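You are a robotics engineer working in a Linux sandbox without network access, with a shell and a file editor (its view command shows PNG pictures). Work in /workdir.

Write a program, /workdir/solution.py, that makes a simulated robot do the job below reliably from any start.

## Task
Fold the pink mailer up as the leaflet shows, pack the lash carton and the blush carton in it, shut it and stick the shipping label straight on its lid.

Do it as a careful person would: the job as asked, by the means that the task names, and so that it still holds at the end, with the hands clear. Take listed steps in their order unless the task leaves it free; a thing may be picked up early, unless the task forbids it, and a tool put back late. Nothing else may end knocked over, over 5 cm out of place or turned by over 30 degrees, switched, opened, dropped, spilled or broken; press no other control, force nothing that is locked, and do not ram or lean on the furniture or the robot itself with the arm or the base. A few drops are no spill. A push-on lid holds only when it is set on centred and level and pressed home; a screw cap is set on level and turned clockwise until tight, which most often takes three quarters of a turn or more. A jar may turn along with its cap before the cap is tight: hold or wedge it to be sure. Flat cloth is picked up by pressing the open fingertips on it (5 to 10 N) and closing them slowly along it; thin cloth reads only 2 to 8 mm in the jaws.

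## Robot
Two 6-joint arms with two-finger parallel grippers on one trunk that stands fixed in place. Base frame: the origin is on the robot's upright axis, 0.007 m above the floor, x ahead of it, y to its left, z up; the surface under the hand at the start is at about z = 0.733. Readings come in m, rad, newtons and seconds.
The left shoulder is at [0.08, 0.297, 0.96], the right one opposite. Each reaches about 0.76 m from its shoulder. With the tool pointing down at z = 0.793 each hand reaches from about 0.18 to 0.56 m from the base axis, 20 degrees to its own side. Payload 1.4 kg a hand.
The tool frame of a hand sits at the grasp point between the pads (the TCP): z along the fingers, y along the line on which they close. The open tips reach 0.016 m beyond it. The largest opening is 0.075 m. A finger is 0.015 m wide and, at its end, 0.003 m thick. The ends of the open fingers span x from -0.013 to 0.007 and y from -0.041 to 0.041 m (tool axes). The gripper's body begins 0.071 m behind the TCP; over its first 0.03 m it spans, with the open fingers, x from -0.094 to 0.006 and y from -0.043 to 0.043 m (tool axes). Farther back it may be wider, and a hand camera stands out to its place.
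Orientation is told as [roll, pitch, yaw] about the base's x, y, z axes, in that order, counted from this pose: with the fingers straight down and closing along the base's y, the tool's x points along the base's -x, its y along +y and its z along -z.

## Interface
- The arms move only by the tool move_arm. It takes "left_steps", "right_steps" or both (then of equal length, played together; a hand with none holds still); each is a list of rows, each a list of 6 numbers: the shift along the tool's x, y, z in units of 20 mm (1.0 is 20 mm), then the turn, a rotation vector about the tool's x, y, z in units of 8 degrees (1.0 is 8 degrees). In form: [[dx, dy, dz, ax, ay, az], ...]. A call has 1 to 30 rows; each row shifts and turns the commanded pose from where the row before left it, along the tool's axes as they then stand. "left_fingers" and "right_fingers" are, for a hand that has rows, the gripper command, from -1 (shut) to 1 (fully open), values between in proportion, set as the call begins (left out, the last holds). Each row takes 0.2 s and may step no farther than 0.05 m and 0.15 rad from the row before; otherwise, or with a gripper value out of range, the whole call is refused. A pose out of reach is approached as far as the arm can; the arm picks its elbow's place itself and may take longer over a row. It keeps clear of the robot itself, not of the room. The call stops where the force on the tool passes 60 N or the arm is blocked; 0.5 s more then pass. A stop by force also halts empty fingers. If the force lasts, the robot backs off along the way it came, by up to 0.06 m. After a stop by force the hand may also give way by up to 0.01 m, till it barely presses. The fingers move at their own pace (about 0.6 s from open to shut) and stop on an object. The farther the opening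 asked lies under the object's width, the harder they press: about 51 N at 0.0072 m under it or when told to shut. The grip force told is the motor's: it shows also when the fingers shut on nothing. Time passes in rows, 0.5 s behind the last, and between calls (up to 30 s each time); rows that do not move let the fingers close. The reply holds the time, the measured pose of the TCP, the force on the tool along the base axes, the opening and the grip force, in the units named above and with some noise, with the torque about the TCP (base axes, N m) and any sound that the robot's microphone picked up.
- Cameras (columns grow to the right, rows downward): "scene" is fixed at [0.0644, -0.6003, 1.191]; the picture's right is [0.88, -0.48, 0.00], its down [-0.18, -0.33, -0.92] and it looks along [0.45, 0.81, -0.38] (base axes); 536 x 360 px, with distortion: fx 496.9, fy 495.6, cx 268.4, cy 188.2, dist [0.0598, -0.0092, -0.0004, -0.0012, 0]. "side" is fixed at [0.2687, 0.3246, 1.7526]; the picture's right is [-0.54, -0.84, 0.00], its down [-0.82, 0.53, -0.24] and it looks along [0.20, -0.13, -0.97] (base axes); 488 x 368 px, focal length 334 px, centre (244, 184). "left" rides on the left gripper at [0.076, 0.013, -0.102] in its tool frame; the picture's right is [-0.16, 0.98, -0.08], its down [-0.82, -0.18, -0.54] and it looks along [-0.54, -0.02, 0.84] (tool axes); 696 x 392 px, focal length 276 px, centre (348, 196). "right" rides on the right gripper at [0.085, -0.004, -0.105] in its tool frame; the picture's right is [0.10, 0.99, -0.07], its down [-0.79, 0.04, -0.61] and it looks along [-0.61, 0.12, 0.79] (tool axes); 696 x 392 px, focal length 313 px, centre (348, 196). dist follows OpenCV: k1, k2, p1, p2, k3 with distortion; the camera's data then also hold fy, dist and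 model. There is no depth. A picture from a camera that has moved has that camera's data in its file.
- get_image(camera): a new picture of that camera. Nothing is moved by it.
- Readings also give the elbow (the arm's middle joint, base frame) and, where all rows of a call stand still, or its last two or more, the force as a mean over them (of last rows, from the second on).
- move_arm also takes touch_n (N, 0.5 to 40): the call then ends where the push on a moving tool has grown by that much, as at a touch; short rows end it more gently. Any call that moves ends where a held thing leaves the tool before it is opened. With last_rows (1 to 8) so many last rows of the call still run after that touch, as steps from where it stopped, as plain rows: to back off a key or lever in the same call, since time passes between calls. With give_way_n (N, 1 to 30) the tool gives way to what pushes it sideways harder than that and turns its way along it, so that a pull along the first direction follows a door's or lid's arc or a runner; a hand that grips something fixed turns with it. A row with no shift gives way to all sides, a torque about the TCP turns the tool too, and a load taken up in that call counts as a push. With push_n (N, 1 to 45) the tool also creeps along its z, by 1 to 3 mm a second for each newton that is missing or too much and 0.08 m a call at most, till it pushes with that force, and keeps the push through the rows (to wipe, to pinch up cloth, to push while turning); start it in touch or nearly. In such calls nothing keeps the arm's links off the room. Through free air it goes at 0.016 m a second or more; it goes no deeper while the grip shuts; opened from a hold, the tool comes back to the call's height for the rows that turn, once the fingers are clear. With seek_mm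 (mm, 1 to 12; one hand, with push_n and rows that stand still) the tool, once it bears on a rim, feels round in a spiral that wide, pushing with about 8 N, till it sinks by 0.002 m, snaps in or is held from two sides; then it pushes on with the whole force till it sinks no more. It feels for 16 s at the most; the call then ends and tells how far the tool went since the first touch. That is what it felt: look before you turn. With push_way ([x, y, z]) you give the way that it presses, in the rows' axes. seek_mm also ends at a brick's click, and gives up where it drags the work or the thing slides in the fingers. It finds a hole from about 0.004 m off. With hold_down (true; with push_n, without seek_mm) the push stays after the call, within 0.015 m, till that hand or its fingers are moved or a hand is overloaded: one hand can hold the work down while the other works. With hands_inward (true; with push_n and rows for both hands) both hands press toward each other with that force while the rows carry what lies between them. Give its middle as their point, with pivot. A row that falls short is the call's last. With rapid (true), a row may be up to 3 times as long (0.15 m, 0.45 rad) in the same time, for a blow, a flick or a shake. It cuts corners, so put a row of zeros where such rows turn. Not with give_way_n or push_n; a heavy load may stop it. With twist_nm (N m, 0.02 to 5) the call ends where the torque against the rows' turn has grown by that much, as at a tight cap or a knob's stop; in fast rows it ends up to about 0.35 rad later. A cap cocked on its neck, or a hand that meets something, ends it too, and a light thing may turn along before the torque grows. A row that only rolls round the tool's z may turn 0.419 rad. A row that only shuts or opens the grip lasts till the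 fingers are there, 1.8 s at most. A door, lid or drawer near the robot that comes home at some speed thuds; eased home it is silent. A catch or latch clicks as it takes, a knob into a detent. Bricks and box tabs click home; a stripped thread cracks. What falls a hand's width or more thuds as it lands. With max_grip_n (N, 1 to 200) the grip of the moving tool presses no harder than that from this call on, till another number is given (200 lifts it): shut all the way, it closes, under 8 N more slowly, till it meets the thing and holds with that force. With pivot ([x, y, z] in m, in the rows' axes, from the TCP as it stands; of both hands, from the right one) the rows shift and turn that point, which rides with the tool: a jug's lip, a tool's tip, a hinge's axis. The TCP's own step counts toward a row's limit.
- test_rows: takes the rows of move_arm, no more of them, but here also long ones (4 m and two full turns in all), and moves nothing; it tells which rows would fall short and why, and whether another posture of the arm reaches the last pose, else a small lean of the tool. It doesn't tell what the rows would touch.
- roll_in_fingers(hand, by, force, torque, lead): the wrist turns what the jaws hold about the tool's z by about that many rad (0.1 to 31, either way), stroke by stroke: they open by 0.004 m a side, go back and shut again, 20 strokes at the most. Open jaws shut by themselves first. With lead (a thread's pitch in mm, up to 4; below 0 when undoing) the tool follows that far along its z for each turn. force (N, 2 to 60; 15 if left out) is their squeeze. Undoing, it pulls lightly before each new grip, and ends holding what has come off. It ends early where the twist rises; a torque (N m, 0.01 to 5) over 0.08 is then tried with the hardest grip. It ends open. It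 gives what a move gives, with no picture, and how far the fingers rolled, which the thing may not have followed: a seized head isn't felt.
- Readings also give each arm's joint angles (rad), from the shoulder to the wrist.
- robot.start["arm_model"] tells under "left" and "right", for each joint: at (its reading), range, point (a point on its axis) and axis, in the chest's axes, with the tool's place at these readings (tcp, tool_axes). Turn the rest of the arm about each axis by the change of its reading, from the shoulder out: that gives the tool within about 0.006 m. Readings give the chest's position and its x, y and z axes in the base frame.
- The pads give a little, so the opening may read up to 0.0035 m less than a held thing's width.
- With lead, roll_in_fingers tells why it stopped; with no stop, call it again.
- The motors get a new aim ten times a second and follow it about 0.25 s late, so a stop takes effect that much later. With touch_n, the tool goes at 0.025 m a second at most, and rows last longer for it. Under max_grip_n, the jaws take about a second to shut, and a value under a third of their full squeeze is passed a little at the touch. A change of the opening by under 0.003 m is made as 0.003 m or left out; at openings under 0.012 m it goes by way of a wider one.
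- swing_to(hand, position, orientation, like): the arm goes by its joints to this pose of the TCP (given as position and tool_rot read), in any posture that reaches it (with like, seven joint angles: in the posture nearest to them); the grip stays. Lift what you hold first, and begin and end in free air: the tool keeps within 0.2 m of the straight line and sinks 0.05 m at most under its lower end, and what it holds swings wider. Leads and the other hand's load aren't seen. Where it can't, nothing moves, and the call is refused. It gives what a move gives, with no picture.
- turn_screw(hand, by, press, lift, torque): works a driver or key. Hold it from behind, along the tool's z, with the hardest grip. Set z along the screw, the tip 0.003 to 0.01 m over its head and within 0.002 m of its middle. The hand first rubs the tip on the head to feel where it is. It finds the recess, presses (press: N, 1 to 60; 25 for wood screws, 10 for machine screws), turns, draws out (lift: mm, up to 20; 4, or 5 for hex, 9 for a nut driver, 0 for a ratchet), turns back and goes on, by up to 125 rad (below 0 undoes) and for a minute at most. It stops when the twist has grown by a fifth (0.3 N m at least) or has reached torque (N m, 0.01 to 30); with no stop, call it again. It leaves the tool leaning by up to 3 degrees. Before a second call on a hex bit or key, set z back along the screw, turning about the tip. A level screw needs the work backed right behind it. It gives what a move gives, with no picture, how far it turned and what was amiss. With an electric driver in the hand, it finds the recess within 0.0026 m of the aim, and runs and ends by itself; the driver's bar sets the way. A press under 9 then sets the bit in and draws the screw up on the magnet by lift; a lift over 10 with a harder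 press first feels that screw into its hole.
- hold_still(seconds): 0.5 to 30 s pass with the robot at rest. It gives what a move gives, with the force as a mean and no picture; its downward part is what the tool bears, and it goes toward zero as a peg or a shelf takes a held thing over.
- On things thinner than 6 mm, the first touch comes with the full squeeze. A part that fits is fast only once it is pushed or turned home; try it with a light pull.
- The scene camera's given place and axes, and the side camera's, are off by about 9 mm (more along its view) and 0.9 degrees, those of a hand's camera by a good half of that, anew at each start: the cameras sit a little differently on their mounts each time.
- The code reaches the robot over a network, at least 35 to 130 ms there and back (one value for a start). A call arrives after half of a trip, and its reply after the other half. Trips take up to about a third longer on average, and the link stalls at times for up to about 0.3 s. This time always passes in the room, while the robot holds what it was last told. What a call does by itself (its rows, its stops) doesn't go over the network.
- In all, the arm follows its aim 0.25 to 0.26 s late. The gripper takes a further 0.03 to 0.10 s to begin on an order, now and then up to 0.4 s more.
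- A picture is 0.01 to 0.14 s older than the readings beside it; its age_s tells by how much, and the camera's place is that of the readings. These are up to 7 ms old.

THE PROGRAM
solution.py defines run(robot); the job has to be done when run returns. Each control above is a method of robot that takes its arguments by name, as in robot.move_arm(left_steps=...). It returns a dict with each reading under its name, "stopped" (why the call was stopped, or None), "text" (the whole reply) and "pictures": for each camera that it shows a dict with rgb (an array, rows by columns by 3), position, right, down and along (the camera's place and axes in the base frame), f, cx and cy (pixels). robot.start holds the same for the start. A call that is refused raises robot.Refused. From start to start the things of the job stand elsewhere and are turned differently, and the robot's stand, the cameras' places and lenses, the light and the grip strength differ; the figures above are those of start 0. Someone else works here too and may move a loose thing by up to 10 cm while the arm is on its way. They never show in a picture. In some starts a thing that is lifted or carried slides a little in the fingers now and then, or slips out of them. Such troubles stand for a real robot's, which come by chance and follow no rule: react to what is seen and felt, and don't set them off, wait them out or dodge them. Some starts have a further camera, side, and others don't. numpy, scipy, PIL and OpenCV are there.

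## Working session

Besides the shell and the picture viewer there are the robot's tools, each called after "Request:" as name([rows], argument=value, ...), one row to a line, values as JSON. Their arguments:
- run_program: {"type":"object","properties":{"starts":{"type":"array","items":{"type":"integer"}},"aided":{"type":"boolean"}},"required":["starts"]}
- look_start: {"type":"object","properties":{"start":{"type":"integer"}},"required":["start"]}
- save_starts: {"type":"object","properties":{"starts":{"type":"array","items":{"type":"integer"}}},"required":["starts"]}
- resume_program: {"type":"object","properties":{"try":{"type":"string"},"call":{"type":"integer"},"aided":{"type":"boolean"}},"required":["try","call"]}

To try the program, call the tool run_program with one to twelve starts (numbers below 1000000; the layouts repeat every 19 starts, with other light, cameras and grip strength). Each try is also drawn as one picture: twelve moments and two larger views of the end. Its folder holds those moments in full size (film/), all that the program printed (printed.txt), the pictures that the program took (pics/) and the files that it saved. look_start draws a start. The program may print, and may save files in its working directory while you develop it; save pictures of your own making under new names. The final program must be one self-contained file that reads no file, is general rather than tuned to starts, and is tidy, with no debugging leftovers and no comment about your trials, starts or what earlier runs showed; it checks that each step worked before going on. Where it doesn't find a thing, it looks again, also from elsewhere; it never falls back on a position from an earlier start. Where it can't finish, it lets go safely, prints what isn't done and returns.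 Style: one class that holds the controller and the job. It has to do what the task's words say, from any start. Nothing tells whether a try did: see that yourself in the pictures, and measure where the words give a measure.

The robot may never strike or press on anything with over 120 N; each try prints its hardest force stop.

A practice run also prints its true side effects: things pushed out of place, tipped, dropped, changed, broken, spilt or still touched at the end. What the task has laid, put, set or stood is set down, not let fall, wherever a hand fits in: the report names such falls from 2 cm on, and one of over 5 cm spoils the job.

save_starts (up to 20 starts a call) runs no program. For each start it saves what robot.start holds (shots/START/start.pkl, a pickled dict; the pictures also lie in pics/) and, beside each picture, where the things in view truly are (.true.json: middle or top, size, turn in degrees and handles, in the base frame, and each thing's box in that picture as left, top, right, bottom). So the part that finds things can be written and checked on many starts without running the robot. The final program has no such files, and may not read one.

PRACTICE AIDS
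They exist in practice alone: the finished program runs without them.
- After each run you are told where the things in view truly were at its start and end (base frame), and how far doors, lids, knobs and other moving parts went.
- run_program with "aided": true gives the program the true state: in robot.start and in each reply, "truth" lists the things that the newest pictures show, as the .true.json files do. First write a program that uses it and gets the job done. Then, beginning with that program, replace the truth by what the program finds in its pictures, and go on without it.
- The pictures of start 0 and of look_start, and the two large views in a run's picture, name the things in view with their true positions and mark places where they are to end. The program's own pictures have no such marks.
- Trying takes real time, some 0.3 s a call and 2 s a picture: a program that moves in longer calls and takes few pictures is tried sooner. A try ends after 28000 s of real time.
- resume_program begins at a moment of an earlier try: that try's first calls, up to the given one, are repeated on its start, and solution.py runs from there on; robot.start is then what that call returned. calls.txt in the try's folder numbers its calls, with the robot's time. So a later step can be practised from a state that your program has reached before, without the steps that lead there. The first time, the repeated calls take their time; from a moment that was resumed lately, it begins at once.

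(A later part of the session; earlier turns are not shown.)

```bash
cd /workdir && cat rep.py | cut -c1-330
```

```text
"""my own rough physics model of arms + blank.  python3 rep.py [state-to-load] [key=value ...]"""
import sys,pickle,numpy as np,mujoco,cv2,importlib.util,traceback,json,glob,time,os
from scipy.spatial import ConvexHull
sp=importlib.util.spec_from_file_location('S',os.environ.get('SOL','/workdir/solution.py')); S=importlib.util.module_from_spec(sp); sp.loader.exec_module(S)
D=S.DEG; v=lambda a:' '.join('%.6g'%x for x in np.ravel(a))
def prism(c,z0,z1): c=np.array(c,float); return np.r_[np.c_[c,np.full(len(c),z0)],np.c_[c,np.full(len(c),z1)]]
def box(x0,x1,y0,y1,z0,z1): return prism([(x0,y0),(x1,y0),(x1,y1),(x0,y1)],z0,z1)
def rod(a,b,r,r2=None):
    a,b=np.array(a,float),np.array(b,float); R=S.aimed(b-a,(.3,.5,.8)); t=np.arange(8)*np.pi/4; c=np.c_[np.cos(t),np.sin(t)]@R[:,:2].T
    return np.r_[a+r*c,b+(r2 or r)*c]
SEC=[(16,-6,2),(-1,-14,5),(-21,-34,10.5),(-38,-58,18),(-56,-60,26)]
def finger(s): return [np.array([(x,s*y,z) for z,xb,t in SEC[i:i+2] for x in(xb,6.5) for y in(1,t)]) for i in range(4)]+[box(-95,-58,s*.5,s*12,-56,-42),np.array([(x,s*y,z) for z,xb,t in((15.5,-5.5,1.6),(-21,-20,7)) for x in(xb,6) for y in(0,t)])]
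ARM={6:[('slider',box(-94,6,-43,43,-80,-57)),('wrist',rod((-44,0,-80),(-44,0,-195),31)),('cam',box(76,108,-16,16,-131,-99)),('stalk',rod((-14,0,-108),(78,0,-113),6))],
     3:[('j5',rod((25,0,-74),(95,0,-74),33)),('j4',rod((0,-35,0),(0,35,0),31))],2:[('fore',rod((0,0,40),(225,0,60),42,33))],1:[('upper',rod((0,0,0),(0,0,264),35))]}
def parts(name):
    c=S.PANELS[name][3]
    if name=='floor':
        P=[box(-89,89,-56.5,56.5,0,2.7)]
        for s in(-1,1): P+=[box(s*94,s*98.2,-56.5,56.5,0,2.7)]
        return P
    P=[prism(c,0,2.7)]
    if 'inner' in name: s=np.sign(c[0][0]); P+=[box(s*229,s*232.6,y*19,y*39,0,2.7) for y in(-1,1)]
    return P
def layout(n):
    T={}
    for f in glob.glob(f'/workdir/shots/{n}/pics/*.true.json'):
        d=json.load(open(f))
        for t in (d if isinstance(d,list) else d['things']): T[t['name']]=t
    l=T['shipping label']; y=(l['yaw']+90)*D
    T['label feeder']=dict(centre=np.array(l['centre'])+[.04*np.cos(y),.04*np.sin(y),-.0375],size=[.12,.118,.075],yaw=l['yaw'])
    return T
def draw(polys,eye,at,size=(520,400),f=700):
    """polys: (vertices, colour, simplices)"""
    R=S.aimed(np.array(at,float)-eye,np.cross(np.array(at,float)-eye,(1e-3,0,1))); W,H=size; im=np.full((H,W,3),225,np.uint8); Z=np.zeros((H,W),np.float32); I=np.zeros((H,W),np.int16)
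    for k,(V,col) in enumerate(polys):
        L=(V-eye)@R; hull=ConvexHull(L)
        if L[:,2].min()<20: continue
        P=L[:,:2]/L[:,2:]*f+[W/2,H/2]
        for tri,e in zip(hull.simplices,hull.equations):
            if e[3]<=1e-6: continue
            p=P[tri]; x0,y0=np.maximum(p.min(0).astype(int)-1,0); x1,y1=np.minimum(p.max(0).astype(int)+2,[W,H])
            if x1<=x0 or y1<=y0: continue
            m=np.zeros((y1-y0,x1-x0),np.uint8); cv2.fillConvexPoly(m,np.int32((p-[x0,y0])*16),1,shift=4)
            yy,xx=np.ogrid[y0:y1,x0:x1]; z=np.minimum(-(e[0]*(xx-W/2)/f+e[1]*(yy-H/2)/f+e[2])/e[3],1/L[tri,2].min()); m=(m>0)&(z>Z[y0:y1,x0:x1])
            Z[y0:y1,x0:x1][m]=z[m]; I[y0:y1,x0:x1][m]=k+1; im[y0:y1,x0:x1][m]=np.array(col)*(.65+.35*(e[:3]@[-.4,-.6,-.69]))
    e=(I!=np.roll(I,1,0))|(I!=np.roll(I,1,1)); im[e]=im[e]*.55
    return im
def colour(n): return (200,130,90) if n.startswith('L.') else (90,170,110) if n.startswith('R.') else (120,120,120) if 'feeder' in n else (40,140,250) if 'carton' in n else (120,200,250) if 'ear' in n or 'wing' in n else (190,160,250)
VIEWS=dict(f=(0,-650,420),l=(-700,-60,260),r=(700,-60,260),b=(60,750,300),t=(0,-30,850),bl=(-450,450,450),fl=(-420,-480,400),F=(0,-750,60),L=(-750,0,60),R=(750,0,60),B=(0,750,60))
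def views(polys,B,which,zoom=1,at=(0,20,60)): return np.hstack([draw(polys,S.carry(B,VIEWS[w]),S.carry(B,at),(440,360),750*zoom) for w in which.split()])
class Rep:
    class Refused(Exception): pass
    def __init__(s,n=9,mu=.9,muf=.5,jf=1.2,mut=.32,muc=.45,crease=.65,seed=0,err=0.,x=None,y=None,yaw=None,**k):
        s.soft=k.get("soft",.1); T=s.T=layout(int(n)); m=T['pink mailer']; s.z=z=m['foot_top_z'][0]; meshes=[]; s.verts=[]; s.rng=np.random.default_rng(int(seed))
        if x is not None: m['centre']=[x/1e3,y/1e3,0]; m['yaw']=yaw
        if k.get('clear'):
            for i,nm in enumerate(('lash carton','blush carton','label feeder')[:4-int(k['clear'])]): T[nm]['centre']=[*[(.38,.54),(.5,.54),(1.2,0)][i],T[nm]['centre'][2]]; i<2 and T[nm].update(yaw=0)
        def g(name,V,cls,extra=''):
            meshes.append(f'<mesh name="m{len(meshes)}" vertex="{v(np.array(V)/1e3)}"/>'); s.verts.append((f'{name}#{len(meshes)}',np.array(V,float)))
            if name[1]=='.': extra='contype="2" conaffinity="5"' if name[0]=='L' else 'contype="4" conaffinity="3"'
            return f'<geom name="{name}#{len(meshes)}" type="mesh" mesh="m{len(meshes)-1}" class="{cls}" {extra}/>'
        def panel(name,origin):
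            par,way,cr,c=S.PANELS[name]; h=np.array([way[0]*cr,way[1]*cr,1.35]) if par else np.zeros(3)
            head=f'<body name="{name}" pos="{v((h-origin)/1e3)}"><joint name="{name}" axis="{way[1]} {-way[0]} 0" range="-0.9 {2.95 if 'wing' in name or name=='tuck' else 2.65 if name in ('front','back') or 'ear' in name else 2.443}" damping="0.004" armature="2e-5" frictionloss="0.004" solreflimit="0.004 1"/>' if par else f'<bod
            return head+''.join(g(name,P-h,'card') for P in parts(name))+''.join(panel(k,h) for k in S.PANELS if S.PANELS[k][0]==name)+'</body>'
        W=panel('floor',0); act=''; eq=''
        for h,sg in S.SIDE.items():
            H=h[0].upper()+'.'; p=np.array([60,300*sg,960.])
            for i in range(6):
                W+=f'<body pos="{v(p/1e3)}" gravcomp="1"><inertial pos="{v(S.LINKS[i]/2e3)}" mass="{[.2,1.4,1,.45,.4,.7][i]}" diaginertia=".001 .001 .001"/><joint name="{h}{i}" axis="{v(np.eye(3)[S.AXES[i]])}" armature="{[.03,.002][i>2]}" damping="{[5.5,5.5,5,.75,.75,.6][i]}" frictionloss="{jf*[.25,.4,.3,.04,.04,.04][i]}"/>'+''.
                act+=f'<position joint="{h}{i}" kp="{S.STIFFNESS[i]/1e3/(1+S.GIVE[i])}"/>'
            W+=f'<body name="{h}" pos="{v(p/1e3)}" xyaxes="-1 0 0 0 1 0">'+''.join(g(H+a,V,'arm') for a,V in ARM[6])
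            for q in(-1,1):
                W+=f'<body name="{h}f{q}" gravcomp="1"><inertial pos="0 0 -.03" mass=".07" diaginertia="3e-5 3e-5 3e-5"/><joint name="{h}f{q}" type="slide" axis="0 {q} 0" range="0 .0375" damping="300" armature="1" solreflimit="0.004 1"/>'+''.join(g(H+['tip','fing','fin','fin','fin','pad'][i],V,['arm','pad'][i==5]) for i,V in enu
                act+=f'<position joint="{h}f{q}" kp="14000" forcerange="-51 51"/>'
            eq+=f'<equality><joint joint1="{h}f1" joint2="{h}f-1" solref="0.004 1"/></equality><contact><exclude body1="{h}f1" body2="{h}f-1"/></contact>'
            W+='</body>'*7; eq+='<equality>'+''.join(f'<weld name="{h}>{k}" body1="{h}" body2="{k}" active="false" solref="0.004 1" solimp="0.995 0.999 0.001" torquescale="0.05"/>' for k in S.PANELS)+'</equality>'
        for nm in('lash carton','blush carton','label feeder'):
            t=T[nm]; a=np.array(t['size'])*500
            W+=f'<body name="{nm}" pos="{v(t["centre"])}" euler="0 0 {t["yaw"]*D}">'+('<freejoint/>' if 'carton' in nm else '')+g(nm,box(-a[0],a[0],-a[1],a[1],-a[2],a[2]),'card','density="400"')+'</body>'
        X=f'''<mujoco><compiler angle="radian"/><option timestep="0.002" integrator="implicitfast" cone="elliptic" impratio="10" iterations="60" tolerance="1e-9"><flag multiccd="enable"/></option><default><geom solref="0.004 1" solimp="0.98 0.998 0.0005"/>
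        <default class="card"><geom density="170" friction="{muc}"/></default><default class="arm"><geom mass="0" friction="{muf}" priority="2"/></default><default class="pad"><geom mass="0" friction="{mu} 0.03 0.01" condim="4" priority="3"/></default></default>
        <asset>{"".join(meshes)}</asset><worldbody><geom name="table#" type="plane" size="2 2 1" pos="0 0 {z}" friction="{mut}" priority="1"/>{W}</worldbody><actuator>{act}</actuator>{eq}</mujoco>'''
        s.m=m=mujoco.MjModel.from_xml_string(X); s.d=d=mujoco.MjData(m); s.names=[k for k in S.PANELS if k!='floor']
        s.j=np.array([m.joint(k).id for k in s.names]); s.q=m.jnt_qposadr[s.j]; s.peak=np.full(len(s.j),13*D); s.relax=np.zeros(len(s.j)); s.rest=np.zeros(len(s.j))
        s.My=crease*np.array([{'front':190,'back':190,'lid':174,'tuck':170,'ear':58,'outer':114,'top':107,'inner':107,'wing':80}[k.split()[-1]] for k in s.names])*.00172
        s.aim={h:S.pose((300,200*sg,z*1e3+200),S.DOWN) for h,sg in S.SIDE.items()}; s.grip={h:75. for h in S.SIDE}; s.cmd={}
        s.qa={h:m.joint(h+'0').qposadr[0] for h in S.SIDE}; s.touch={}; s.film=[]
        for i,h in enumerate(S.SIDE):
            s.cmd[h]=S.arm_joints(h,s.aim[h])[0]; d.qpos[s.qa[h]:][:8]=d.ctrl[8*i:8*i+8]=np.r_[s.cmd[h],.0375,.0375]
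        s.gn=[m.geom(i).name.split('#')[0] for i in range(m.ngeom)]; s.play(.2); s.start=s.reply(); s.start['time']=0
        s.start['pictures']=pickle.load(open(f'/workdir/shots/{int(n)}/start.pkl','rb'))['pictures']
    KEYS=('peak','relax','rest','aim','grip','cmd','neg'); neg=0
    def state(s): return pickle.dumps((s.d.qpos,s.d.ctrl,s.d.time,s.m.actuator_forcerange,s.m.eq_data,s.d.eq_active,[getattr(s,k) for k in s.KEYS]))
    def load(s,b):
        s.d.qpos[:],s.d.ctrl[:],s.d.time,s.m.actuator_forcerange[:],s.m.eq_data[:],s.d.eq_active[:],r=pickle.loads(b); s.__dict__.update(zip(s.KEYS,r)); s.play(.02)
    def play(s,t,to=None):
        m,d=s.m,s.d; n=int(round(t/.02)); a=dict(s.cmd); f=np.zeros(6)
        for k in range(n):
            for i,h in enumerate(S.SIDE):
                if to and h in to: s.cmd[h]=a[h]+(to[h]-a[h])*(k+1)/n
                d.ctrl[8*i:8*i+6]+=(s.cmd[h]-d.ctrl[8*i:8*i+6])*.2; d.ctrl[8*i+6:8*i+8]+=np.clip((s.grip[h] if s.grip[h]>.01 else -5)/2e3-d.ctrl[8*i+6],-.00125,.00125)
            q=d.qpos[s.q]; s.peak=np.maximum(s.peak,q); s.relax+=(q>s.peak-.1)*(q>1)*(1-s.relax)*.02/4
            if q[1]>139.5*D and s.relax[1]>.8 and s.peak[1]<160*D: s.peak[1]=165*D; s.neg=s.neg+np.array([-.7*('back ear' in k) for k in s.names])
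            s.neg=np.maximum(np.minimum(s.neg,(q+13*D)*.6),np.minimum(0,(q-16*D)*.6)); pk=np.maximum(s.peak,13*D-s.neg/.6); s.rest=(s.peak-13*D)*(.47+.09*s.relax)+s.neg; m.dof_frictionloss[m.jnt_dofadr[s.j]]=.13*s.My; m.dof_solimp[m.jnt_dofadr[s.j],:2]=.999; m.dof_solref[m.jnt_dofadr[s.j],0]=.004; m.qpos_spring[s.q]=s.rest; m.jn
            for h in S.SIDE:
                a1,a2=s.names.index(h+' top'),s.names.index(h+' inner'); H=h[0].upper()
                if q[a1]+q[a2]>165*D and min(q[:2])>78*D and 5+max([0]+[v for k_,v in s.touch.items() if k_.startswith((H+'.fin',H+'.tip',H+'.sli')) and k_.endswith((h+' inner',h+' top'))])>13: s.relax[a1]=s.relax[a2]=9
            if all(s.relax[s.names.index(h+' top')]>2 for h in S.SIDE): s.relax[:2]=9
            lk=s.relax>2; m.qpos_spring[s.q[lk]]=90*D; m.jnt_stiffness[s.j[lk]]=3; s.relax[lk]=9; m.jnt_stiffness[s.j[:2][lk[:2]]]=10
            mujoco.mj_step(m,d,10)
            if k%5==4 or k==0:
                pads={}
                for i in range(d.ncon):
                    a1,b1=sorted(s.gn[x] for x in d.contact.geom[i])
                    if a1[1]=='.':
                        mujoco.mj_contactForce(m,d,i,f); key=a1+'>'+b1; h='left' if a1[0]=='L' else 'right'
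                        if a1[2:]=='pad' and b1 in S.PANELS and f[0]>1: pads.setdefault((h,b1),set()).add(max(d.contact.geom[i]))
                        if not(b1 in S.PANELS and d.eq_active[m.equality(f'{h}>{b1}').id]): s.touch[key]=max(s.touch.get(key,0),f[0])
                for h in S.SIDE:
                    for p in S.PANELS:
                        e=m.equality(f'{h}>{p}').id
                        if s.grip[h]>.01: d.eq_active[e]=0
                        elif len(pads.get((h,p),()))==2 and not d.eq_active[e] and d.actuator_force[8*(h=='right')+6]<-24 and d.qpos[s.qa[h]+6]<.0016:
                            G=S.invert(s.frame(h))@s.frame(p); m.eq_data[e,:10]=np.r_[0,0,0,G[:3,3]/1e3,np.roll(S.Rotation.from_matrix(G[:3,:3]).as_quat(),1)]; d.eq_active[e]=1
    def frame(s,name): b=s.d.body(name); return S.pose(b.xpos*1e3,b.xmat.reshape(3,3))
    def reply(s,text=''):
        d=s.d; r=dict(stopped=None,text=text,time=round(d.time,1),pictures={})
        for i,h in enumerate(S.SIDE):
            q=d.qpos[s.qa[h]:][:8].copy(); q[:6]+=(d.ctrl[8*i:8*i+6]-q[:6])*S.GIVE/(1+S.GIVE); F=S.arm_frames(h,q[:6]); r[h+'_position']=F[6][:3,3]/1e3; r[h+'_tool_rot']=S.Rotation.from_matrix(F[6][:3,:3]@S.DOWN).as_euler('xyz')
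            J=np.c_[S.joint_torques(F,F[6][:3,3],np.eye(3))/1e3,[f[:3,a] for f,a in zip(F,S.AXES)]]; w=-np.linalg.lstsq(J,d.actuator_force[8*i:8*i+6],rcond=1e-2)[0]
            r[h+'_wrist_force']=w[:3]; r[h+'_torque']=w[3:]; r[h+'_gripper_width']=max(0,q[6]+q[7]); r[h+'_finger_force']=-d.actuator_force[8*i+6]
        def thing(n,F,p=(0,0,0)): return dict(name=n,centre=S.carry(F,p)/1e3,yaw=S.yaw_of(F)/D,tilt=round(np.arccos(min(1,F[2,2]))/D),size=s.T[n]['size'])
        r['truth']=[thing('pink mailer',s.frame('floor'),(0,0,1.35))]+[thing(n,s.frame(n)) for n in('lash carton','blush carton','label feeder')]+[s.T['shipping label']]+[dict(name=S.TRUE_NAME[k],now=a/D) for k,a in zip(s.names,d.qpos[s.q])]
        return r
    def move_arm(s,max_grip_n=None,**k):
        hs=[h for h in S.SIDE if h+'_steps' in k]
        for h in hs:
            if h+'_fingers' in k:
                w=(k[h+'_fingers']+1)*37.5; o=1e3*s.d.qpos[s.qa[h]:][6:8].sum(); s.grip[h]=o-3 if 1.8<o-w<3 else w
            if max_grip_n: i=8*(h=='right')+6; s.m.actuator_forcerange[i:i+2,0]=-min(25,max_grip_n); s.m.dof_damping[s.m.jnt_dofadr[s.m.actuator_trnid[i:i+2,0]]]=min(300,20*max_grip_n)
        for rows in zip(*[k[h+'_steps'] for h in hs]):
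            for h,row in zip(hs,rows): s.aim[h]=s.aim[h]@S.nudge(np.array(row)*([20]*3+[8*D]*3))
            to={h:S.arm_joints(h,s.aim[h])[0] for h in hs}
            for h in hs:
                if S.body_gap(S.arm_frames(h,to[h]))<0: s.touch[h+' GUARD']=99
            for h in hs:
                t=s.T['shipping label']; g=S.block_gap(S.arm_balls(S.arm_frames(h,s.d.qpos[s.qa[h]:][:6])),S.level_pose(*np.array(t['centre'])*1e3,t['yaw']*D)@S.pose((0,28,-37)),(61,71,38))
                if h=='right': B=S.arm_balls(S.arm_frames(h,s.d.qpos[s.qa[h]:][:6])); F=s.frame('floor'); B[:,:3]=S.carry(S.invert(S.level_pose(*F[:2,3],s.z*1e3,S.yaw_of(F))),B[:,:3]); S.LOWB+=list(B[B[:,2]-B[:,3]<90])
                if g<15: s.touch['FEED']=max(s.touch.get('FEED',0),15-g)
            g=S.ball_gap(*[S.arm_balls(S.arm_frames(h,to.get(h,s.cmd[h]))) for h in S.SIDE])
            if g<12: s.touch['GHOST']=max(s.touch.get('GHOST',0),12-g)
            s.play(.2,to)
        s.play(.5); return s.reply(s.sound())
    def sound(s):
        a=dict(zip(s.names,s.d.qpos[s.q]/D)); now={h for h in S.SIDE if a[h+' top']>79 and a[h+' top']+a[h+' inner']>176}; new=now-getattr(s,'home',now); s.home=now
        return 'heard: click, click' if new else ''
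    def hold_still(s,seconds): s.play(seconds); return s.reply()
    def get_image(s,camera): return dict(text="",truth=s.reply()["truth"],pictures={camera:s.start['pictures'][camera]})
    def snap(s,which='bl',zoom=1,at=(0,20,60),tag=''):
        P=[(S.carry(s.frame(int(s.m.geom(n).bodyid[0])),V),colour(n)) for n,V in s.verts if 'upper' not in n]; F=s.frame('floor')
        for w in which.split():
            im=views(P,S.level_pose(*F[:3,3],S.yaw_of(F)),w,zoom,at); cv2.putText(im,f'{s.d.time:.0f}s {w} {tag}',(4,16),0,.5,(0,0,0)); s.film.append(im)
def sheet(F,name,cols=3):
    F=F+[F[0]*0]*(-len(F)%cols if len(F)>cols else 0); cv2.imwrite(name,np.vstack([np.hstack(F[i:i+cols]) for i in range(0,len(F),cols)]))
def trial(tag=None,**o):
    rep=Rep(**o); R=S.Rec(rep); j=S.MailerJob(R); R.job=j; R.rep=rep; R.opt=S.OPT=o
    if tag: b,d=pickle.load(open(f'/workdir/st/{tag}.pkl','rb')); rep.load(b); j.__dict__.update(d); R.upd(rep.reply())
    else: j.box=S.true_box(R.T); j.table=j.box[2,3]; j.gauge=np.eye(4); tag='cal'
    if o.get('err'):
        for h in S.SIDE: j.errors[h][9:12]=rep.rng.normal(0,o['err'],3)
    try: S.experiment(j,tag)
    except Exception: print(' <'.join(f'{f.name}:{f.lineno}' for f in traceback.extract_tb(sys.exc_info()[2])[:0:-1]),repr(sys.exc_info()[1]))
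    return rep,j
if __name__=='__main__':
    o={a.split('=')[0]:float(a.split('=')[1]) for a in sys.argv[1:] if '=' in a}; t=time.time()
    rep,j=trial(*[a for a in sys.argv[1:] if '=' not in a],**o); print('took %.0f s'%(time.time()-t))
    if rep.film: sheet(rep.film,'/workdir/v/rep.png')
```

```bash
cd /workdir
./b.sh 99 && cat > t90.py <<'E'
from lib import *
j=MailerJob.__new__(MailerJob); j.label=None; j.angles=dict.fromkeys(PANELS,90.); j.table=740
def pt(hand,L,T,al,cam,back=0,r=31):
    along=slant(90,al)
    return j.near(hand,(-72,229.2+r,CARD/2)-back*along,along,(0,cam,0),on=j.panel('tuck',lid=L,tuck=T))
for cam in(1,-1):
  for al in(0,12,20,30):
    best=[]
    for x in(340,370,400,430,460):
      for y in(30,70,110,150):
        for h in(15,0,-15,-30,-45):
            j.box=level_pose(x,y,740,(h-90)*DEG)
            P=[pt('right',0,48,al,cam,35),pt('right',0,48,al,cam),pt('right',0,110,al,cam),pt('right',35,112,al,cam),pt('right',68,112,al,cam),pt('right',68,105,al,cam,30)]
            e=[round(j.ease('right',p)) for p in P]
            best.append((min(e),sum(e),x,y,h,e))
    best.sort(reverse=True); _,_,x,y,h,e=best[0]; j.box=level_pose(x,y,740,(h-90)*DEG)
    q=[arm_joints('right',pt('right',L,T,al,cam)[0]@pose(-TIP))[0] for L,T in((0,48),(68,112))]
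    B=arm_balls(arm_frames('right',q[1]))
    print(cam,al,best[0][2:],best[3][2:],(q[0]/DEG).round(),(q[1]/DEG).round(),'low',(B[:,2]-B[:,3]).min().round()-740)
E
python3 t90.py
```

```text
1 0 (460, 150, 0, [-31, -31, 25, 24, 0, -4]) (400, 150, 15, [-31, -31, 7, 10, 2, 0]) [  23.   62.   -3. -149.   67. -132.] [  29.   59.   25. -174.   61.    0.] low -38.0
1 12 (460, 150, -45, [-39, -35, 17, 25, 23, 16]) (460, 150, -30, [-44, -42, 25, 25, 20, 14]) [  36.   54.   37. -189.   18. -134.] [  58.   45.   38. -161.  -12.   -3.] low -8.0
1 20 (460, 150, -45, [-50, -40, 25, 25, 25, 25]) (460, 150, -30, [-56, -53, 25, 25, 25, 25]) [  34.   60.   30. -195.   26. -137.] [  57.   40.   35. -144.  -11.   -4.] low 13.0
1 30 (460, 150, -45, [-60, -49, 25, 25, 25, 25]) (400, 150, 0, [-69, -70, -35, 25, 25, 25]) [  32.   68.   19. -201.   34. -142.] [  57.   36.   28. -123.  -10.   -6.] low 40.0
-1 0 (340, 30, 15, [-79, -78, -56, -34, -29, -26]) (460, 150, 0, [25, 25, 7, -58, -115, -103]) [  14.   53.   -2.   39.   89. -132.] [14. 81. -2. 11. 89.  0.] low -70.0
-1 12 (430, 30, -15, [-70, -49, -16, -91, -86, -91]) (370, 150, 0, [-45, -29, -13, -89, -87, -94]) [  12.   44.   44. -202.   70.   26.] [  19.   62.   53. -184.   54. -163.] low -3.0
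-1 20 (340, 150, -45, [-77, -58, -16, -47, -94, -80]) (430, 110, -15, [-71, -54, -24, -96, -86, -93]) [  60.   42.   62. -207.   -0.   50.] [  78.   54.   49. -169.  -31.  168.] low 12.0
-1 30 (370, 150, -45, [-91, -73, 4, -50, -91, -79]) (430, 150, -45, [-75, -60, 1, -57, -100, -89]) [  50.   51.   54. -216.   17.   46.] [  72.   43.   48. -148.  -23.  166.] low 31.0
```

```bash
cd /workdir && cat > t90.py <<'E'
from lib import *
j=MailerJob.__new__(MailerJob); j.label=None; j.angles=dict.fromkeys(PANELS,90.); j.table=740
def pt(hand,L,T,al,cam=1,back=0,r=31):
    along=slant(90,al)
    return j.near(hand,(-72,229.2+r,CARD/2)-back*along,along,(0,cam,0),on=j.panel('tuck',lid=L,tuck=T))
al=22
for h in(0,-15,-30,-45,-60):
    print('heading',h)
    for y in(30,70,110,150,200):
        o=[]
        for x in(370,400,430,460,490,520):
            j.box=level_pose(x,y,740,(h-90)*DEG)
            P=[pt('right',42,42,al,1,35),pt('right',42,42,al),pt('right',52,55,al),pt('right',45,112,al),pt('right',68,112,al),pt('right',68,105,al,1,30)]
            e=[round(j.ease('right',p)) for p in P]; o.append(f'{min(e):4d}@{np.argmin(e)}')
        print('  y',y,*o)
E
python3 t90.py; python3 t34.py | head -22
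```

```text
heading 0
  y 30 -102@1 -112@1 -129@0 -149@1 -149@1 -148@1
  y 70 -180@1 -159@1 -165@1 -169@1 -164@1 -160@1
  y 110 -195@0 -173@0 -185@0 -173@0 -225@1 -199@1
  y 150  -35@0  -44@0  -63@0 -113@0 -234@0 -205@0
  y 200   -3@0    1@0    0@0   -8@0  -20@0  -39@0
heading -15
  y 30  -79@0  -78@0  -80@0  -82@0  -86@0  -91@0
  y 70  -45@0  -38@0  -31@0  -25@0  -19@0  -13@0
  y 110  -32@0  -24@0  -16@0   -8@0   -1@0    8@0
  y 150  -22@0  -14@0   -6@0    2@0   11@0   15@0
  y 200  -10@0   -3@0    5@0   13@0   22@0   21@0
heading -30
  y 30  -64@0  -52@0  -41@0  -31@0  -21@0  -12@0
  y 70  -55@0  -44@0  -34@0  -24@0  -15@0   -6@0
  y 110  -46@0  -36@0  -27@0  -18@0   -9@0    0@0
  y 150  -36@0  -27@0  -19@0  -10@0   -2@0    7@0
  y 200  -23@0  -16@0   -8@0    0@0    8@0   16@0
heading -45
  y 30  -87@0  -71@0  -58@0  -46@0  -35@0  -24@0
  y 70  -73@0  -61@0  -49@0  -39@0  -29@0  -19@0
  y 110  -59@0  -49@0  -40@0  -30@0  -21@0  -12@0
  y 150  -46@0  -38@0  -30@0  -22@0  -13@0   -5@0
  y 200  -33@2  -24@0  -17@0  -10@0   -3@0    5@0
heading -60
  y 30  -99@0  -84@0  -70@0  -58@0  -47@0  -36@0
  y 70  -78@0  -67@0  -57@0  -47@0  -38@0  -28@0
  y 110  -60@0  -52@0  -44@0  -36@0  -28@0  -20@0
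  y 150  -44@0  -38@0  -32@0  -25@0  -18@0  -11@0
  y 200  -40@2  -29@5  -17@0  -11@0   -5@0    2@0
0 mailer (448  125 dir  -26) label ( 472 -224  -63) lash ( 499  513  -24) blush ( 406  391  -83) []
1 mailer (480  -71 dir -172) label ( 455 -429  -96) lash ( 362  160  -79) blush ( 524  339   86) []
2 mailer (403   31 dir  -55) label ( 435 -270 -135) lash ( 534  415  149) blush ( 425  345  123) []
3 mailer (447   91 dir   29) label ( 482 -341  -98) lash ( 367  349  -21) blush ( 655  348   36) []
4 mailer (383   61 dir   29) label ( 520 -219 -123) lash ( 612  335 -119) blush ( 444  355 -107) []
5 mailer (424   62 dir -136) label ( 467 -303  -67) lash ( 475  383    7) blush ( 636  342 -109) []
6 mailer (543  -74 dir  175) label ( 279 -461 -108) lash ( 442  169  150) blush ( 713  104 -174) []
7 mailer (438   67 dir  -30) label ( 464 -270  -65) lash ( 371  334   91) blush ( 466  375 -131) []
8 mailer (439   29 dir   23) label ( 562 -421  -58) lash ( 352  321   -5) blush ( 463  280   39) []
9 mailer (439   37 dir    0) label ( 562 -211 -124) lash ( 579  375  176) blush ( 628  262 -131) []
10 mailer (301  164 dir  -18) label ( 512 -244  -78) lash ( 575  371   18) blush ( 356  461 -146) []
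11 mailer (342  224 dir  -13) label ( 499 -273  -63) lash ( 593  473   39) blush ( 294  443   48) []
12 mailer (431  -52 dir  -14) label ( 515 -459 -136) lash ( 590  329 -130) blush ( 572  235   -6) []
13 mailer (391  144 dir  -37) label ( 560 -177  -73) lash ( 451  528  107) blush ( 397  434  -50) []
14 mailer (401   72 dir   13) label ( 524 -240  -49) lash ( 481  360 -154) blush ( 652  398  136) []
15 mailer (354   31 dir    1) label ( 498 -210  -74) lash ( 266  363  163) blush ( 383  398  -34) []
16 mailer (403   27 dir   18) label ( 575 -238  -74) lash ( 348  333   87) blush ( 651  378  -75) []
17 mailer (446   31 dir  -38) label ( 576 -304 -112) lash ( 711  212  154) blush ( 557  375 -151) []
18 mailer (401 -124 dir   -9) label ( 446 -536  -91) lash ( 479  153   37) blush ( 557  270  -18) []
```

```bash
cd /workdir && cat dev/e32.py | head -20; cat build.sh; cat > dev/e33.py <<'E'
exec(open('/workdir/dev/e30.py').read().split('TAGS=')[0])
LOWB=[]
def tru(j):
    j.look('scene'); A=true_angles(j.robot.T); j.angles.update({k:A[k] for k in('lid','tuck')}); j.box=gauge(j)@true_box(j.robot.T); j.box[2,3]=j.table
def experiment(j,tag):
    self=j
    if j.robot.rep: fake(j)
    self.hold_front_wall('left',level_pose(470,130,self.table,-105*DEG)); self.leave_front_wall('left'); tru(j)
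    def apex(lid,up=0,press=0):
        return self.near('left',carry(self.panel('lid',lid=lid),(-10,229.2,0))+[0,0,up],slant(35,0),(-1,0,0),(0,0,-press))
    self.move(fingers={'left':50},speed=200,left=[self.near('left',(-170,10,220),slant(35,10),(-1,0,0)),apex(0,60)]); status(j,'over','left'); snap(j,'L')
    self.move(speed=100,left=[apex(2,26),apex(20,11,1.5),apex(45,0,1)]); status(j,45,'left')
    self.move(speed=100,left=[apex(67,-10,1),apex(86,-2,1.2)]); status(j,86,'left'); snap(j,'L')
    self.move(left=[apex(50,0),apex(45,40)]); status(j,'off','left')
    for r,x in ((31,-72),(36,-75),(36,-67),(42,-70),(36,-72)):
        tru(j); L,T=self.angles['lid'],self.angles['tuck']
        def by(lid,tuck,back=0,more=0):
            along=turn(0,more*DEG)@slant(90,22)
            return self.near('right',(x,229.2+r,CARD/2)-back*along,along,turn(0,more*DEG)@[0,1,0],on=self.panel('tuck',lid=lid,tuck=tuck))
        def on(lid,press=0,gap=0,s=28):
            F=self.panel('lid',lid=lid)
            return self.near('left',carry(F,(-10,119.4+s,-gap)),slant(35,-15),(-1,0,0),press*unit(F[:3,2]+[0,0,-.5]))
        more=max(0,105-L-T)
        self.move(fingers={'right':32,'left':0},speed=200,right=[by(L,T,50,more)],left=[on(L,0,25)]); self.settle('right'); status(j,'by','right')
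        self.move(speed=80,right=[by(L,T,0,more)]); self.settle('right'); status(j,'in','right'); r==31 and snap(j,'r',1.5)
        self.grip('right'); status(j,f'grip {r} {x}','right')
        self.move(right=[by(46,85)],left=[on(46,0,3),on(46,3)]); status(j,85,'right','left')
        self.move(right=[by(44,118)]*2); status(j,118,'right','left'); r==31 and snap(j,'r f',1.5)
        if not j.robot.rep: self.look('right')
        if (r,x)!=(36,-72):
            self.move(right=[by(48,62)],left=[on(48,0,10)])
            self.move(fingers={'right':24},right=[by(48,62,b) for b in(0,0,50)]); status(j,'off','right')
    self.move(speed=60,right=[by(56,117)],left=[on(58,3)]); status(j,56,'right','left')
    self.move(speed=60,right=[by(68,110)],left=[on(68,3)]); status(j,68,'right','left'); snap(j,'r f',1.5)
    if not j.robot.rep: self.look('right'); self.look('scene')
    self.move(right=[by(68,103)]); status(j,'eased','right','left')
    self.move(fingers={'right':9},right=[by(68,103,b) for b in(0,0,0,40)]); status(j,'out','right','left')
    self.move(left=[on(68,0,15),on(68,0,15,85)]); status(j,'free','left')
    self.move(speed=60,left=[on(70,1,0,85),on(91,8,0,85)]); status(j,'shut','left')
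    self.wait(5); self.move(left=[on(91,0,0,85),on(91,0,60,85)]); status(j,'off','left'); self.wait(3); status(j,'end')
E
./build.sh dev/e33.py && python3 rep.py tuck n=9 nokeep=1 | W=260 ./y.sh
```

```text
def experiment(j,tag):
    arc=j.by_edge("left",-95,-82); length=52; push=5.8; top=46
    path = [arc(length + 8, 0, 3, 0, -4)] * 2 + [arc(length + 4, 0, 3, 3, -4), arc(length, 0, 3, push + 0.5, -4), arc(length, 0, 3, push, -1)]
    path += [arc(length, a, 3 - 0.4 * a, push, 1.6 * min(1, a / 13)) for a in np.array([0, 0.1, 0.25, 0.5, 0.75, 1]) * top]
    for a,b in ((0,2),(2,4),(4,5),(5,7),(7,11)):
        j.move(speed=100,left=path[a:b]); j.look('left'); status(j,f'step {b} {j.place_of("left").round(1)}','left')
#!/bin/bash
# build.sh exp.py : dev build ; build.sh : final
cd /workdir
if [ -n "$1" ]; then cat src/[a-y]_*.py dev/devlib.py $@ > solution.py; echo "K=${K:-99}" >> solution.py; cat src/[a-y]_*.py dev/devlib.py > lib.py; else cat src/*.py > solution.py; fi
python3 -m py_compile solution.py
3 grip l[1 1 1] w2.6 box[0 1 0] 0 llw=94 l=-3 rlw=97 tf=47 | L.pad>front:7
5 hold l[0 -3 1] w2.4 box[-1 -4 0] 0 llw=94 l=-3 rlw=97 tf=46 | 
10 over l[1 0 0] w50.0 box[0 0 0] 0 llw=94 l=-3 rlw=97 tf=46 BENT{'l': 9} | 
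11 45 l[3 -1 -1] w50.0 box[0 0 0] 0 llw=94 l=42 rlw=97 tf=63 BENT{'l': 7} | L.tip>tuck:3
12 86 l[3 4 5] w50.0 box[0 0 0] 0 llw=94 l=83 rlw=96 tf=48 | L.tip>tuck:2 L.tip>lid:2
13 off l[1 1 1] w50.0 box[0 1 0] 0 llw=94 l=45 rlw=96 tf=47 | L.tip>lid:2 L.tip>tuck:1
17 by r[0 0 0] w32.0 box[0 0 0] 0 llw=94 l=44 rlw=96 tf=47 BENT{'l': 6} | 
20 in r[0 -1 0] w32.0 box[-2 1 0] 0 llw=94 l=44 rlw=96 tf=46 | R.fing>right_wing:0
21 grip 31 -72 r[-1 1 -1] w2.4 box[-2 10 6] 1 tilt5 llw=94 l=43 rlw=96 tf=57 | R.pad>tuck:20
22 85 r[2 -8 -5] w2.4 l[0 1 1] w0.0 box[1 -1 2] 3 tilt1 llw=93 l=52 rlw=96 tf=76 BENT{'l': 5} | L.tip>lid:6
23 118 r[4 -18 -13] w2.3 l[0 -1 1] w0.0 box[6 -1 6] 3 tilt4 llw=93 l=60 rlw=100 tf=97 | L.tip>lid:6 R.fing>right_wing:11
25 off r[-3 2 -2] w24.0 box[-4 1 0] 2 llw=93 l=45 rlw=98 tf=53 BENT{'l': 4} | L.tip>lid:5 R.fing>right_wing:8
28 by r[-1 0 0] w32.0 box[0 0 0] 0 llw=93 l=45 rlw=98 tf=53 BENT{'l': 6} | 
31 in r[0 1 0] w32.0 box[0 0 0] 0 llw=93 l=45 rlw=98 tf=52 | 
32 grip 36 -75 r[-1 0 -1] w2.3 box[-1 4 3] 1 tilt3 llw=93 l=44 rlw=98 tf=58 | R.pad>tuck:36
33 85 r[0 -6 -5] w2.3 l[1 2 0] w0.0 box[1 0 1] 2 tilt1 llw=93 l=52 rlw=98 tf=77 BENT{'l': 5} | L.tip>lid:4
34 118 r[2 -15 -10] w2.3 l[2 -2 0] w0.0 box[3 -3 3] 3 tilt2 llw=93 l=56 rlw=98 tf=102 | L.tip>lid:4
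36 off r[-3 1 -3] w24.0 box[-2 -3 0] 1 llw=93 l=45 rlw=98 tf=57 BENT{'l': 3} | L.tip>lid:4
39 by r[0 0 0] w32.0 box[0 0 0] 0 llw=93 l=45 rlw=98 tf=57 BENT{'l': 5} | 
41 in r[0 -1 1] w32.0 box[-5 0 0] 0 llw=93 l=44 rlw=98 tf=57 | R.fing>right_wing:0
42 grip 36 -67 r[-1 0 0] w2.5 box[-6 1 1] 0 tilt1 llw=93 l=43 rlw=98 tf=61 | R.pad>tuck:7
43 85 r[0 -4 -5] w2.4 l[1 3 1] w0.0 box[-4 2 1] 1 llw=93 l=51 rlw=98 tf=79 BENT{'l': 4} | L.tip>lid:9
44 118 r[2 -15 -11] w2.4 l[0 -1 0] w0.0 box[-1 -2 3] 2 tilt2 llw=93 l=56 rlw=112 tf=102 | L.tip>lid:5 R.fing>right_wing:8
46 off r[-3 1 -3] w24.0 box[-7 -1 0] 0 llw=92 l=45 rlw=99 tf=58 BENT{'l': 3} | L.tip>lid:5 R.fing>right_wing:4
50 by r[0 -1 0] w32.0 box[0 0 0] 0 llw=92 l=45 rlw=98 tf=57 BENT{'l': 5} | 
52 in r[0 -1 0] w32.0 box[0 0 0] 0 llw=92 l=44 rlw=98 tf=57 | 
53 grip 42 -70 r[-1 0 -1] w2.3 box[-1 1 0] 0 tilt1 llw=92 l=44 rlw=98 tf=60 | R.pad>tuck:24
54 85 r[0 -5 -6] w2.3 l[1 2 2] w0.0 box[0 2 1] 1 llw=92 l=51 rlw=98 tf=78 BENT{'l': 4} | L.tip>lid:4
55 118 r[3 -16 -13] w2.3 l[2 -2 1] w0.0 box[4 0 3] 2 tilt2 llw=92 l=57 rlw=109 tf=100 | L.tip>lid:5 R.fing>right_wing:5
57 off r[-2 1 -3] w24.0 box[-1 0 0] 0 llw=92 l=45 rlw=98 tf=58 BENT{'l': 3} | L.tip>lid:5 R.fing>right_wing:3
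60 by r[-1 0 0] w32.0 box[0 0 0] 0 llw=92 l=45 rlw=98 tf=58 BENT{'l': 5} | 
63 in r[0 1 0] w32.0 box[-1 0 0] 0 llw=92 l=45 rlw=98 tf=58 | R.fing>right_wing:0
64 grip 36 -72 r[-1 1 0] w2.5 box[-1 0 0] 0 llw=92 l=44 rlw=98 tf=60 | R.pad>tuck:7
65 85 r[0 -4 -5] w2.4 l[1 3 1] w0.0 box[0 2 1] 1 llw=92 l=51 rlw=98 tf=78 BENT{'l': 5} | L.tip>lid:8
66 118 r[3 -16 -12] w2.3 l[1 -2 0] w0.0 box[3 -1 3] 2 tilt2 llw=92 l=57 rlw=106 tf=101 | L.tip>lid:5 R.fing>right_wing:9
67 56 r[2 -11 -9] w2.4 l[0 -1 1] w0.0 box[2 -3 2] 1 tilt1 llw=92 l=64 rlw=110 tf=105 | L.tip>lid:5 R.fing>right_wing:6
68 68 r[1 -6 -2] w2.4 l[-1 1 1] w0.0 box[0 -4 1] 1 tilt1 llw=92 l=70 rlw=110 tf=105 | L.tip>lid:5 R.fing>right_wing:3 R.fing>right_top:1
69 eased r[0 -4 -2] w2.4 l[-2 1 1] w0.0 box[-1 -4 0] 1 llw=92 l=70 rlw=108 tf=102 | R.tip>front:3 L.tip>lid:6 R.fing>right_wing:3 R.fing>right_top:1
70 out r[-3 1 -2] w9.0 l[0 0 1] w0.0 box[1 -7 0] 2 llw=92 l=69 rlw=99 tf=102 | L.tip>lid:4 R.fing>right_wing:2 R.tip>front:6 R.tip>right_wing:7
71 free l[1 0 -2] w0.0 box[1 -7 0] 2 llw=92 l=69 rlw=99 tf=102 | L.tip>lid:4
72 shut l[1 1 17] w0.0 box[1 -7 0] 2 llw=91 l=81 rlw=99 tf=97 | L.tip>lid:13
74 off l[0 1 -1] w0.0 box[1 -7 0] 2 llw=91 l=82 rlw=98 tf=96 | L.tip>lid:10
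75 end box[1 -7 0] 2 llw=91 l=81 rlw=98 tf=97 | 
took 18 s
```

```bash
cd /workdir && python3 - <<'E'
s=open('dev/e33.py').read()
s=s.replace("def by(lid,tuck,back=0,more=0):","def by(lid,tuck,back=0,more=0,f=0):\n            F=self.panel('lid',lid=lid)")
s=s.replace("turn(0,more*DEG)@[0,1,0],on=self.panel('tuck',lid=lid,tuck=tuck))","turn(0,more*DEG)@[0,1,0],-f*F[:3,2],on=self.panel('tuck',lid=lid,tuck=tuck),at=carry(F,(-20,147,0)))")
s=s.replace("press*unit(F[:3,2]+[0,0,-.5])","press*(F[:3,2]+[0,0,-.5])").replace("by(46,85)","by(46,85,f=2)").replace("by(44,118)","by(46,112,f=3)").replace("by(56,117)","by(56,112,f=3)").replace("by(68,110)","by(67,108,f=2.5)").replace("right=[by(68,103)]","right=[by(68,102,f=1)]")
open('dev/e33.py','w').write(s)
E
./build.sh dev/e33.py && python3 rep.py tuck n=9 nokeep=1 | W=260 ./y.sh | grep -E " (118|56|68|eased|out) "
```

```text
23 118 r[-2 0 0] w2.3 l[0 6 1] w0.0 box[-2 2 2] 1 tilt1 llw=93 l=47 rlw=114 tf=111 | L.tip>lid:6 R.fing>right_wing:13 R.tip>right_wing:9
33 118 r[-1 3 -4] w2.3 l[2 7 4] w0.0 box[0 8 0] 0 llw=93 l=50 rlw=100 tf=108 | L.tip>lid:6 R.fing>right_wing:8
43 118 r[-2 -1 -2] w2.2 l[1 4 2] w0.0 box[-7 2 0] 0 llw=93 l=47 rlw=113 tf=110 | L.tip>lid:5 R.fing>right_wing:8 R.tip>right_wing:5
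54 118 r[-1 1 -3] w2.2 l[1 6 3] w0.0 box[0 5 0] 0 llw=92 l=48 rlw=111 tf=110 | L.tip>lid:7 R.fing>right_wing:5 R.tip>right_wing:6
65 118 r[-1 4 -3] w2.3 l[2 7 4] w0.0 box[-2 7 0] 0 llw=92 l=48 rlw=110 tf=110 | L.tip>lid:6 R.fing>right_wing:9 R.tip>right_wing:6
66 56 r[-1 3 -1] w2.3 l[2 6 5] w0.0 box[-2 6 0] 0 llw=92 l=57 rlw=111 tf=110 BENT{'l': 2} | L.tip>lid:6 R.tip>right_wing:8 R.fing>right_wing:1
67 68 r[-2 4 3] w2.3 l[2 5 5] w0.0 box[-2 5 0] 0 llw=92 l=65 rlw=111 tf=110 | L.tip>lid:6 R.tip>right_wing:9
68 eased r[-2 3 2] w2.5 l[1 3 4] w0.0 box[-3 3 0] -1 llw=92 l=67 rlw=107 tf=104 | L.tip>lid:6 R.tip>right_wing:1 R.fing>right_wing:1
69 out r[-3 1 -2] w9.0 l[2 3 4] w0.0 box[-3 3 0] -1 llw=92 l=67 rlw=99 tf=103 | L.tip>lid:6 R.fing>right_wing:3 R.pad>tuck:1
```

View /workdir/v/rep.png

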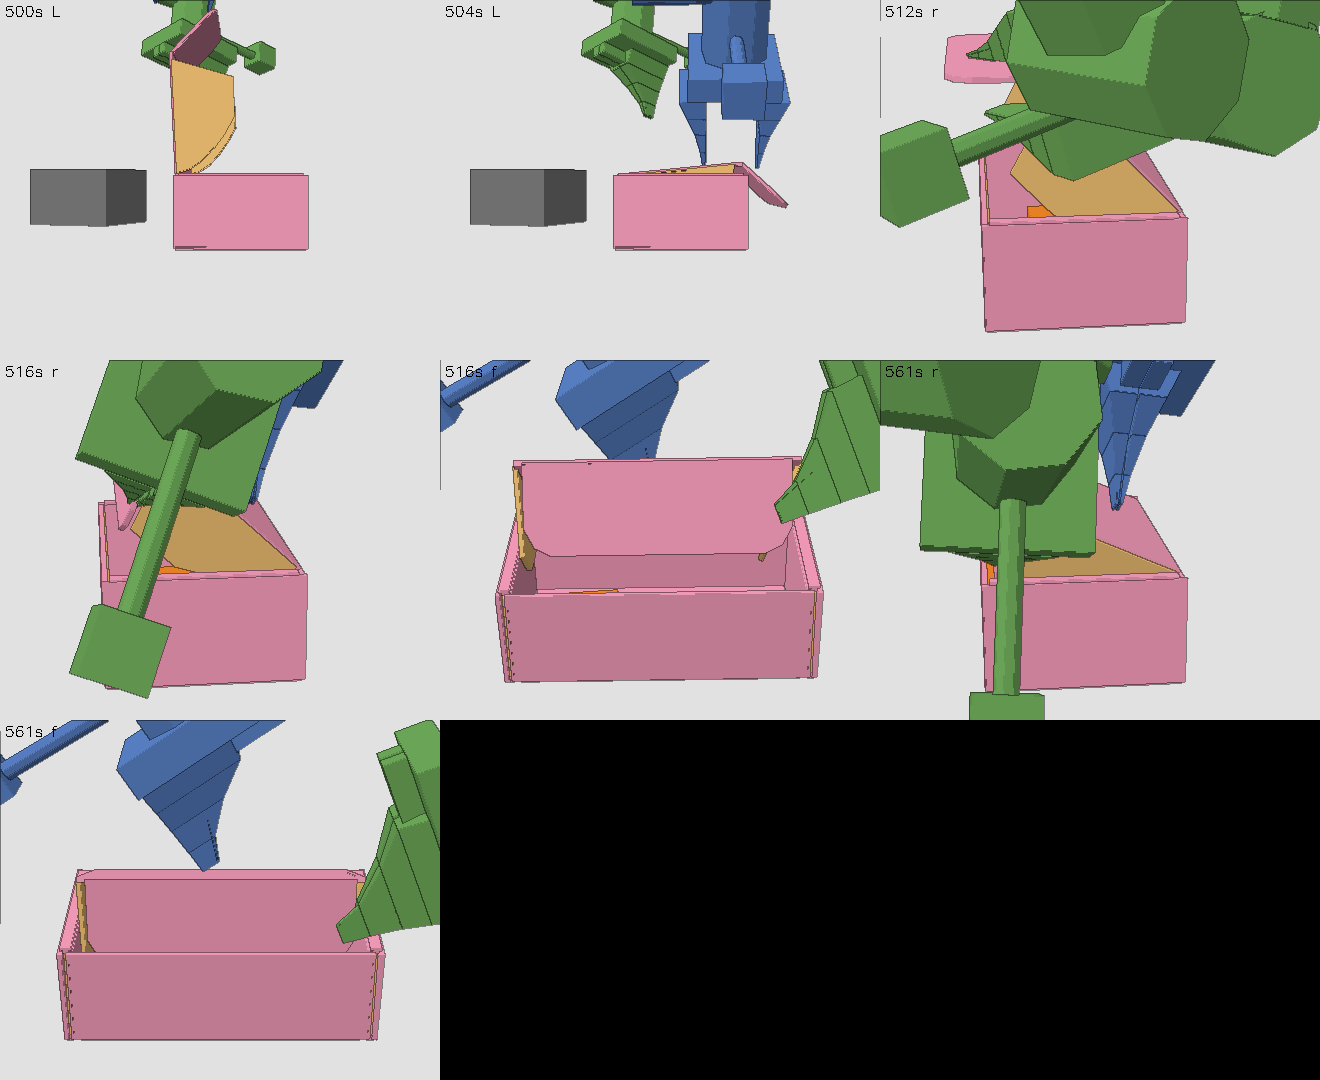

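Request:
resume_program(try="110_start320", call=477, aided=true)

```text
start 320: the program ran to its end; ended at 784 s after 89 calls; force stops 0; side effects: none; picture: runs/111_start320/film.png
truly, at the start (base frame, m): pink mailer middle [0.403, 0.027, 0.748], turned -72.0 degrees; lash carton middle [0.348, 0.333, 0.755], turned 87.0 degrees; pink mailer inside top [0.407, 0.028, 0.749], turned -72.0 degrees; blush carton middle [0.651, 0.378, 0.755], turned -75.0 degrees; shipping label middle [0.575, -0.238, 0.821], turned -74.0 degrees; pink mailer left front ear middle [0.283, 0.113, 0.748], turned to -0.0 degrees (shut 90.0, open 0.0); pink mailer left inner wall middle [0.34, 0.216, 0.748], turned to 0.0 degrees (shut 90.0, open 0.0); pink mailer left wall top middle [0.351, 0.183, 0.748], turned to 0.0 degrees (shut 90.0, open 0.0); pink mailer left outer wall middle [0.362, 0.15, 0.748], turned to -0.0 degrees (shut 90.0, open 0.0); pink mailer left back ear middle [0.447, 0.168, 0.748], turned to 0.0 degrees (shut 90.0, open 0.0); pink mailer front wall middle [0.32, -0.001, 0.748], turned to 0.0 degrees (shut 90.0, open 0.0); pink mailer back wall middle [0.487, 0.055, 0.748], turned to -0.0 degrees (shut 90.0, open 0.0); pink mailer left lid wing middle [0.534, 0.187, 0.748], turned to 0.0 degrees (shut 90.0, open 0.0); pink mailer right inner wall middle [0.466, -0.162, 0.748], turned to 0.0 degrees (shut 90.0, open 0.0); pink mailer right front ear middle [0.359, -0.114, 0.748], turned to -0.0 degrees (shut 90.0, open 0.0); pink mailer right wall top middle [0.455, -0.13, 0.748], turned to 0.0 degrees (shut 90.0, open 0.0)
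truly, at the end (base frame, m): pink mailer middle [0.458, 0.152, 0.748], turned -98.0 degrees; lash carton middle [0.481, 0.109, 0.758], turned -92.0 degrees; pink mailer inside top [0.462, 0.152, 0.749], turned -98.0 degrees; blush carton middle [0.467, 0.193, 0.758], turned 174.0 degrees; shipping label middle [0.575, -0.238, 0.821], turned -74.0 degrees; pink mailer right lid wing middle [0.444, 0.069, 0.827], turned to 97.2 degrees (shut 90.0, open 0.0); pink mailer right wall top middle [0.445, 0.058, 0.811], turned to 86.2 degrees (shut 90.0, open 0.0); pink mailer lid middle [0.47, 0.151, 0.845], turned to 50.6 degrees (shut 90.0, open 0.0); pink mailer right front ear middle [0.415, 0.062, 0.778], turned to 89.5 degrees (shut 90.0, open 0.0); pink mailer right outer wall middle [0.445, 0.054, 0.78], turned to 89.6 degrees (shut 90.0, open 0.0); pink mailer right inner wall middle [0.446, 0.062, 0.78], turned to 93.1 degrees (shut 90.0, open 0.0); pink mailer tuck flap middle [0.401, 0.16, 0.868], turned to 59.7 degrees (shut 90.0, open 0.0); pink mailer left lid wing middle [0.467, 0.235, 0.827], turned to 98.4 degrees (shut 90.0, open 0.0); pink mailer right back ear middle [0.476, 0.054, 0.777], turned to 89.5 degrees (shut 90.0, open 0.0); pink mailer left wall top middle [0.47, 0.247, 0.811], turned to 86.0 degrees (shut 90.0, open 0.0); pink mailer back wall middle [0.513, 0.145, 0.779], turned to 91.2 degrees (shut 90.0, open 0.0)
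truly, parts that move: pink mailer left front ear turns from 90 (shut) to 0 (open) degrees: -0 at the start, -0 to 157.2 on the way, 89.5 at the end; pink mailer left inner wall turns from 90 (shut) to 0 (open) degrees: 0 at the start, -0.1 to 107.3 on the way, 93.4 at the end; pink mailer left wall top turns from 90 (shut) to 0 (open) degrees: 0 at the start, -0.1 to 98.9 on the way, 86 at the end; pink mailer left outer wall turns from 90 (shut) to 0 (open) degrees: -0 at the start, -7 to 90.4 on the way, 89.6 at the end; pink mailer left back ear turns from 90 (shut) to 0 (open) degrees: 0 at the start, -78.6 to 172 on the way, 89.5 at the end; pink mailer front wall turns from 90 (shut) to 0 (open) degrees: 0 at the start, 0 to 124.7 on the way, 89.7 at the end; pink mailer back wall turns from 90 (shut) to 0 (open) degrees: -0 at the start, -0 to 162.4 on the way, 91.2 at the end; pink mailer left lid wing turns from 90 (shut) to 0 (open) degrees: 0 at the start, 0 to 172 on the way, 98.4 at the end
```

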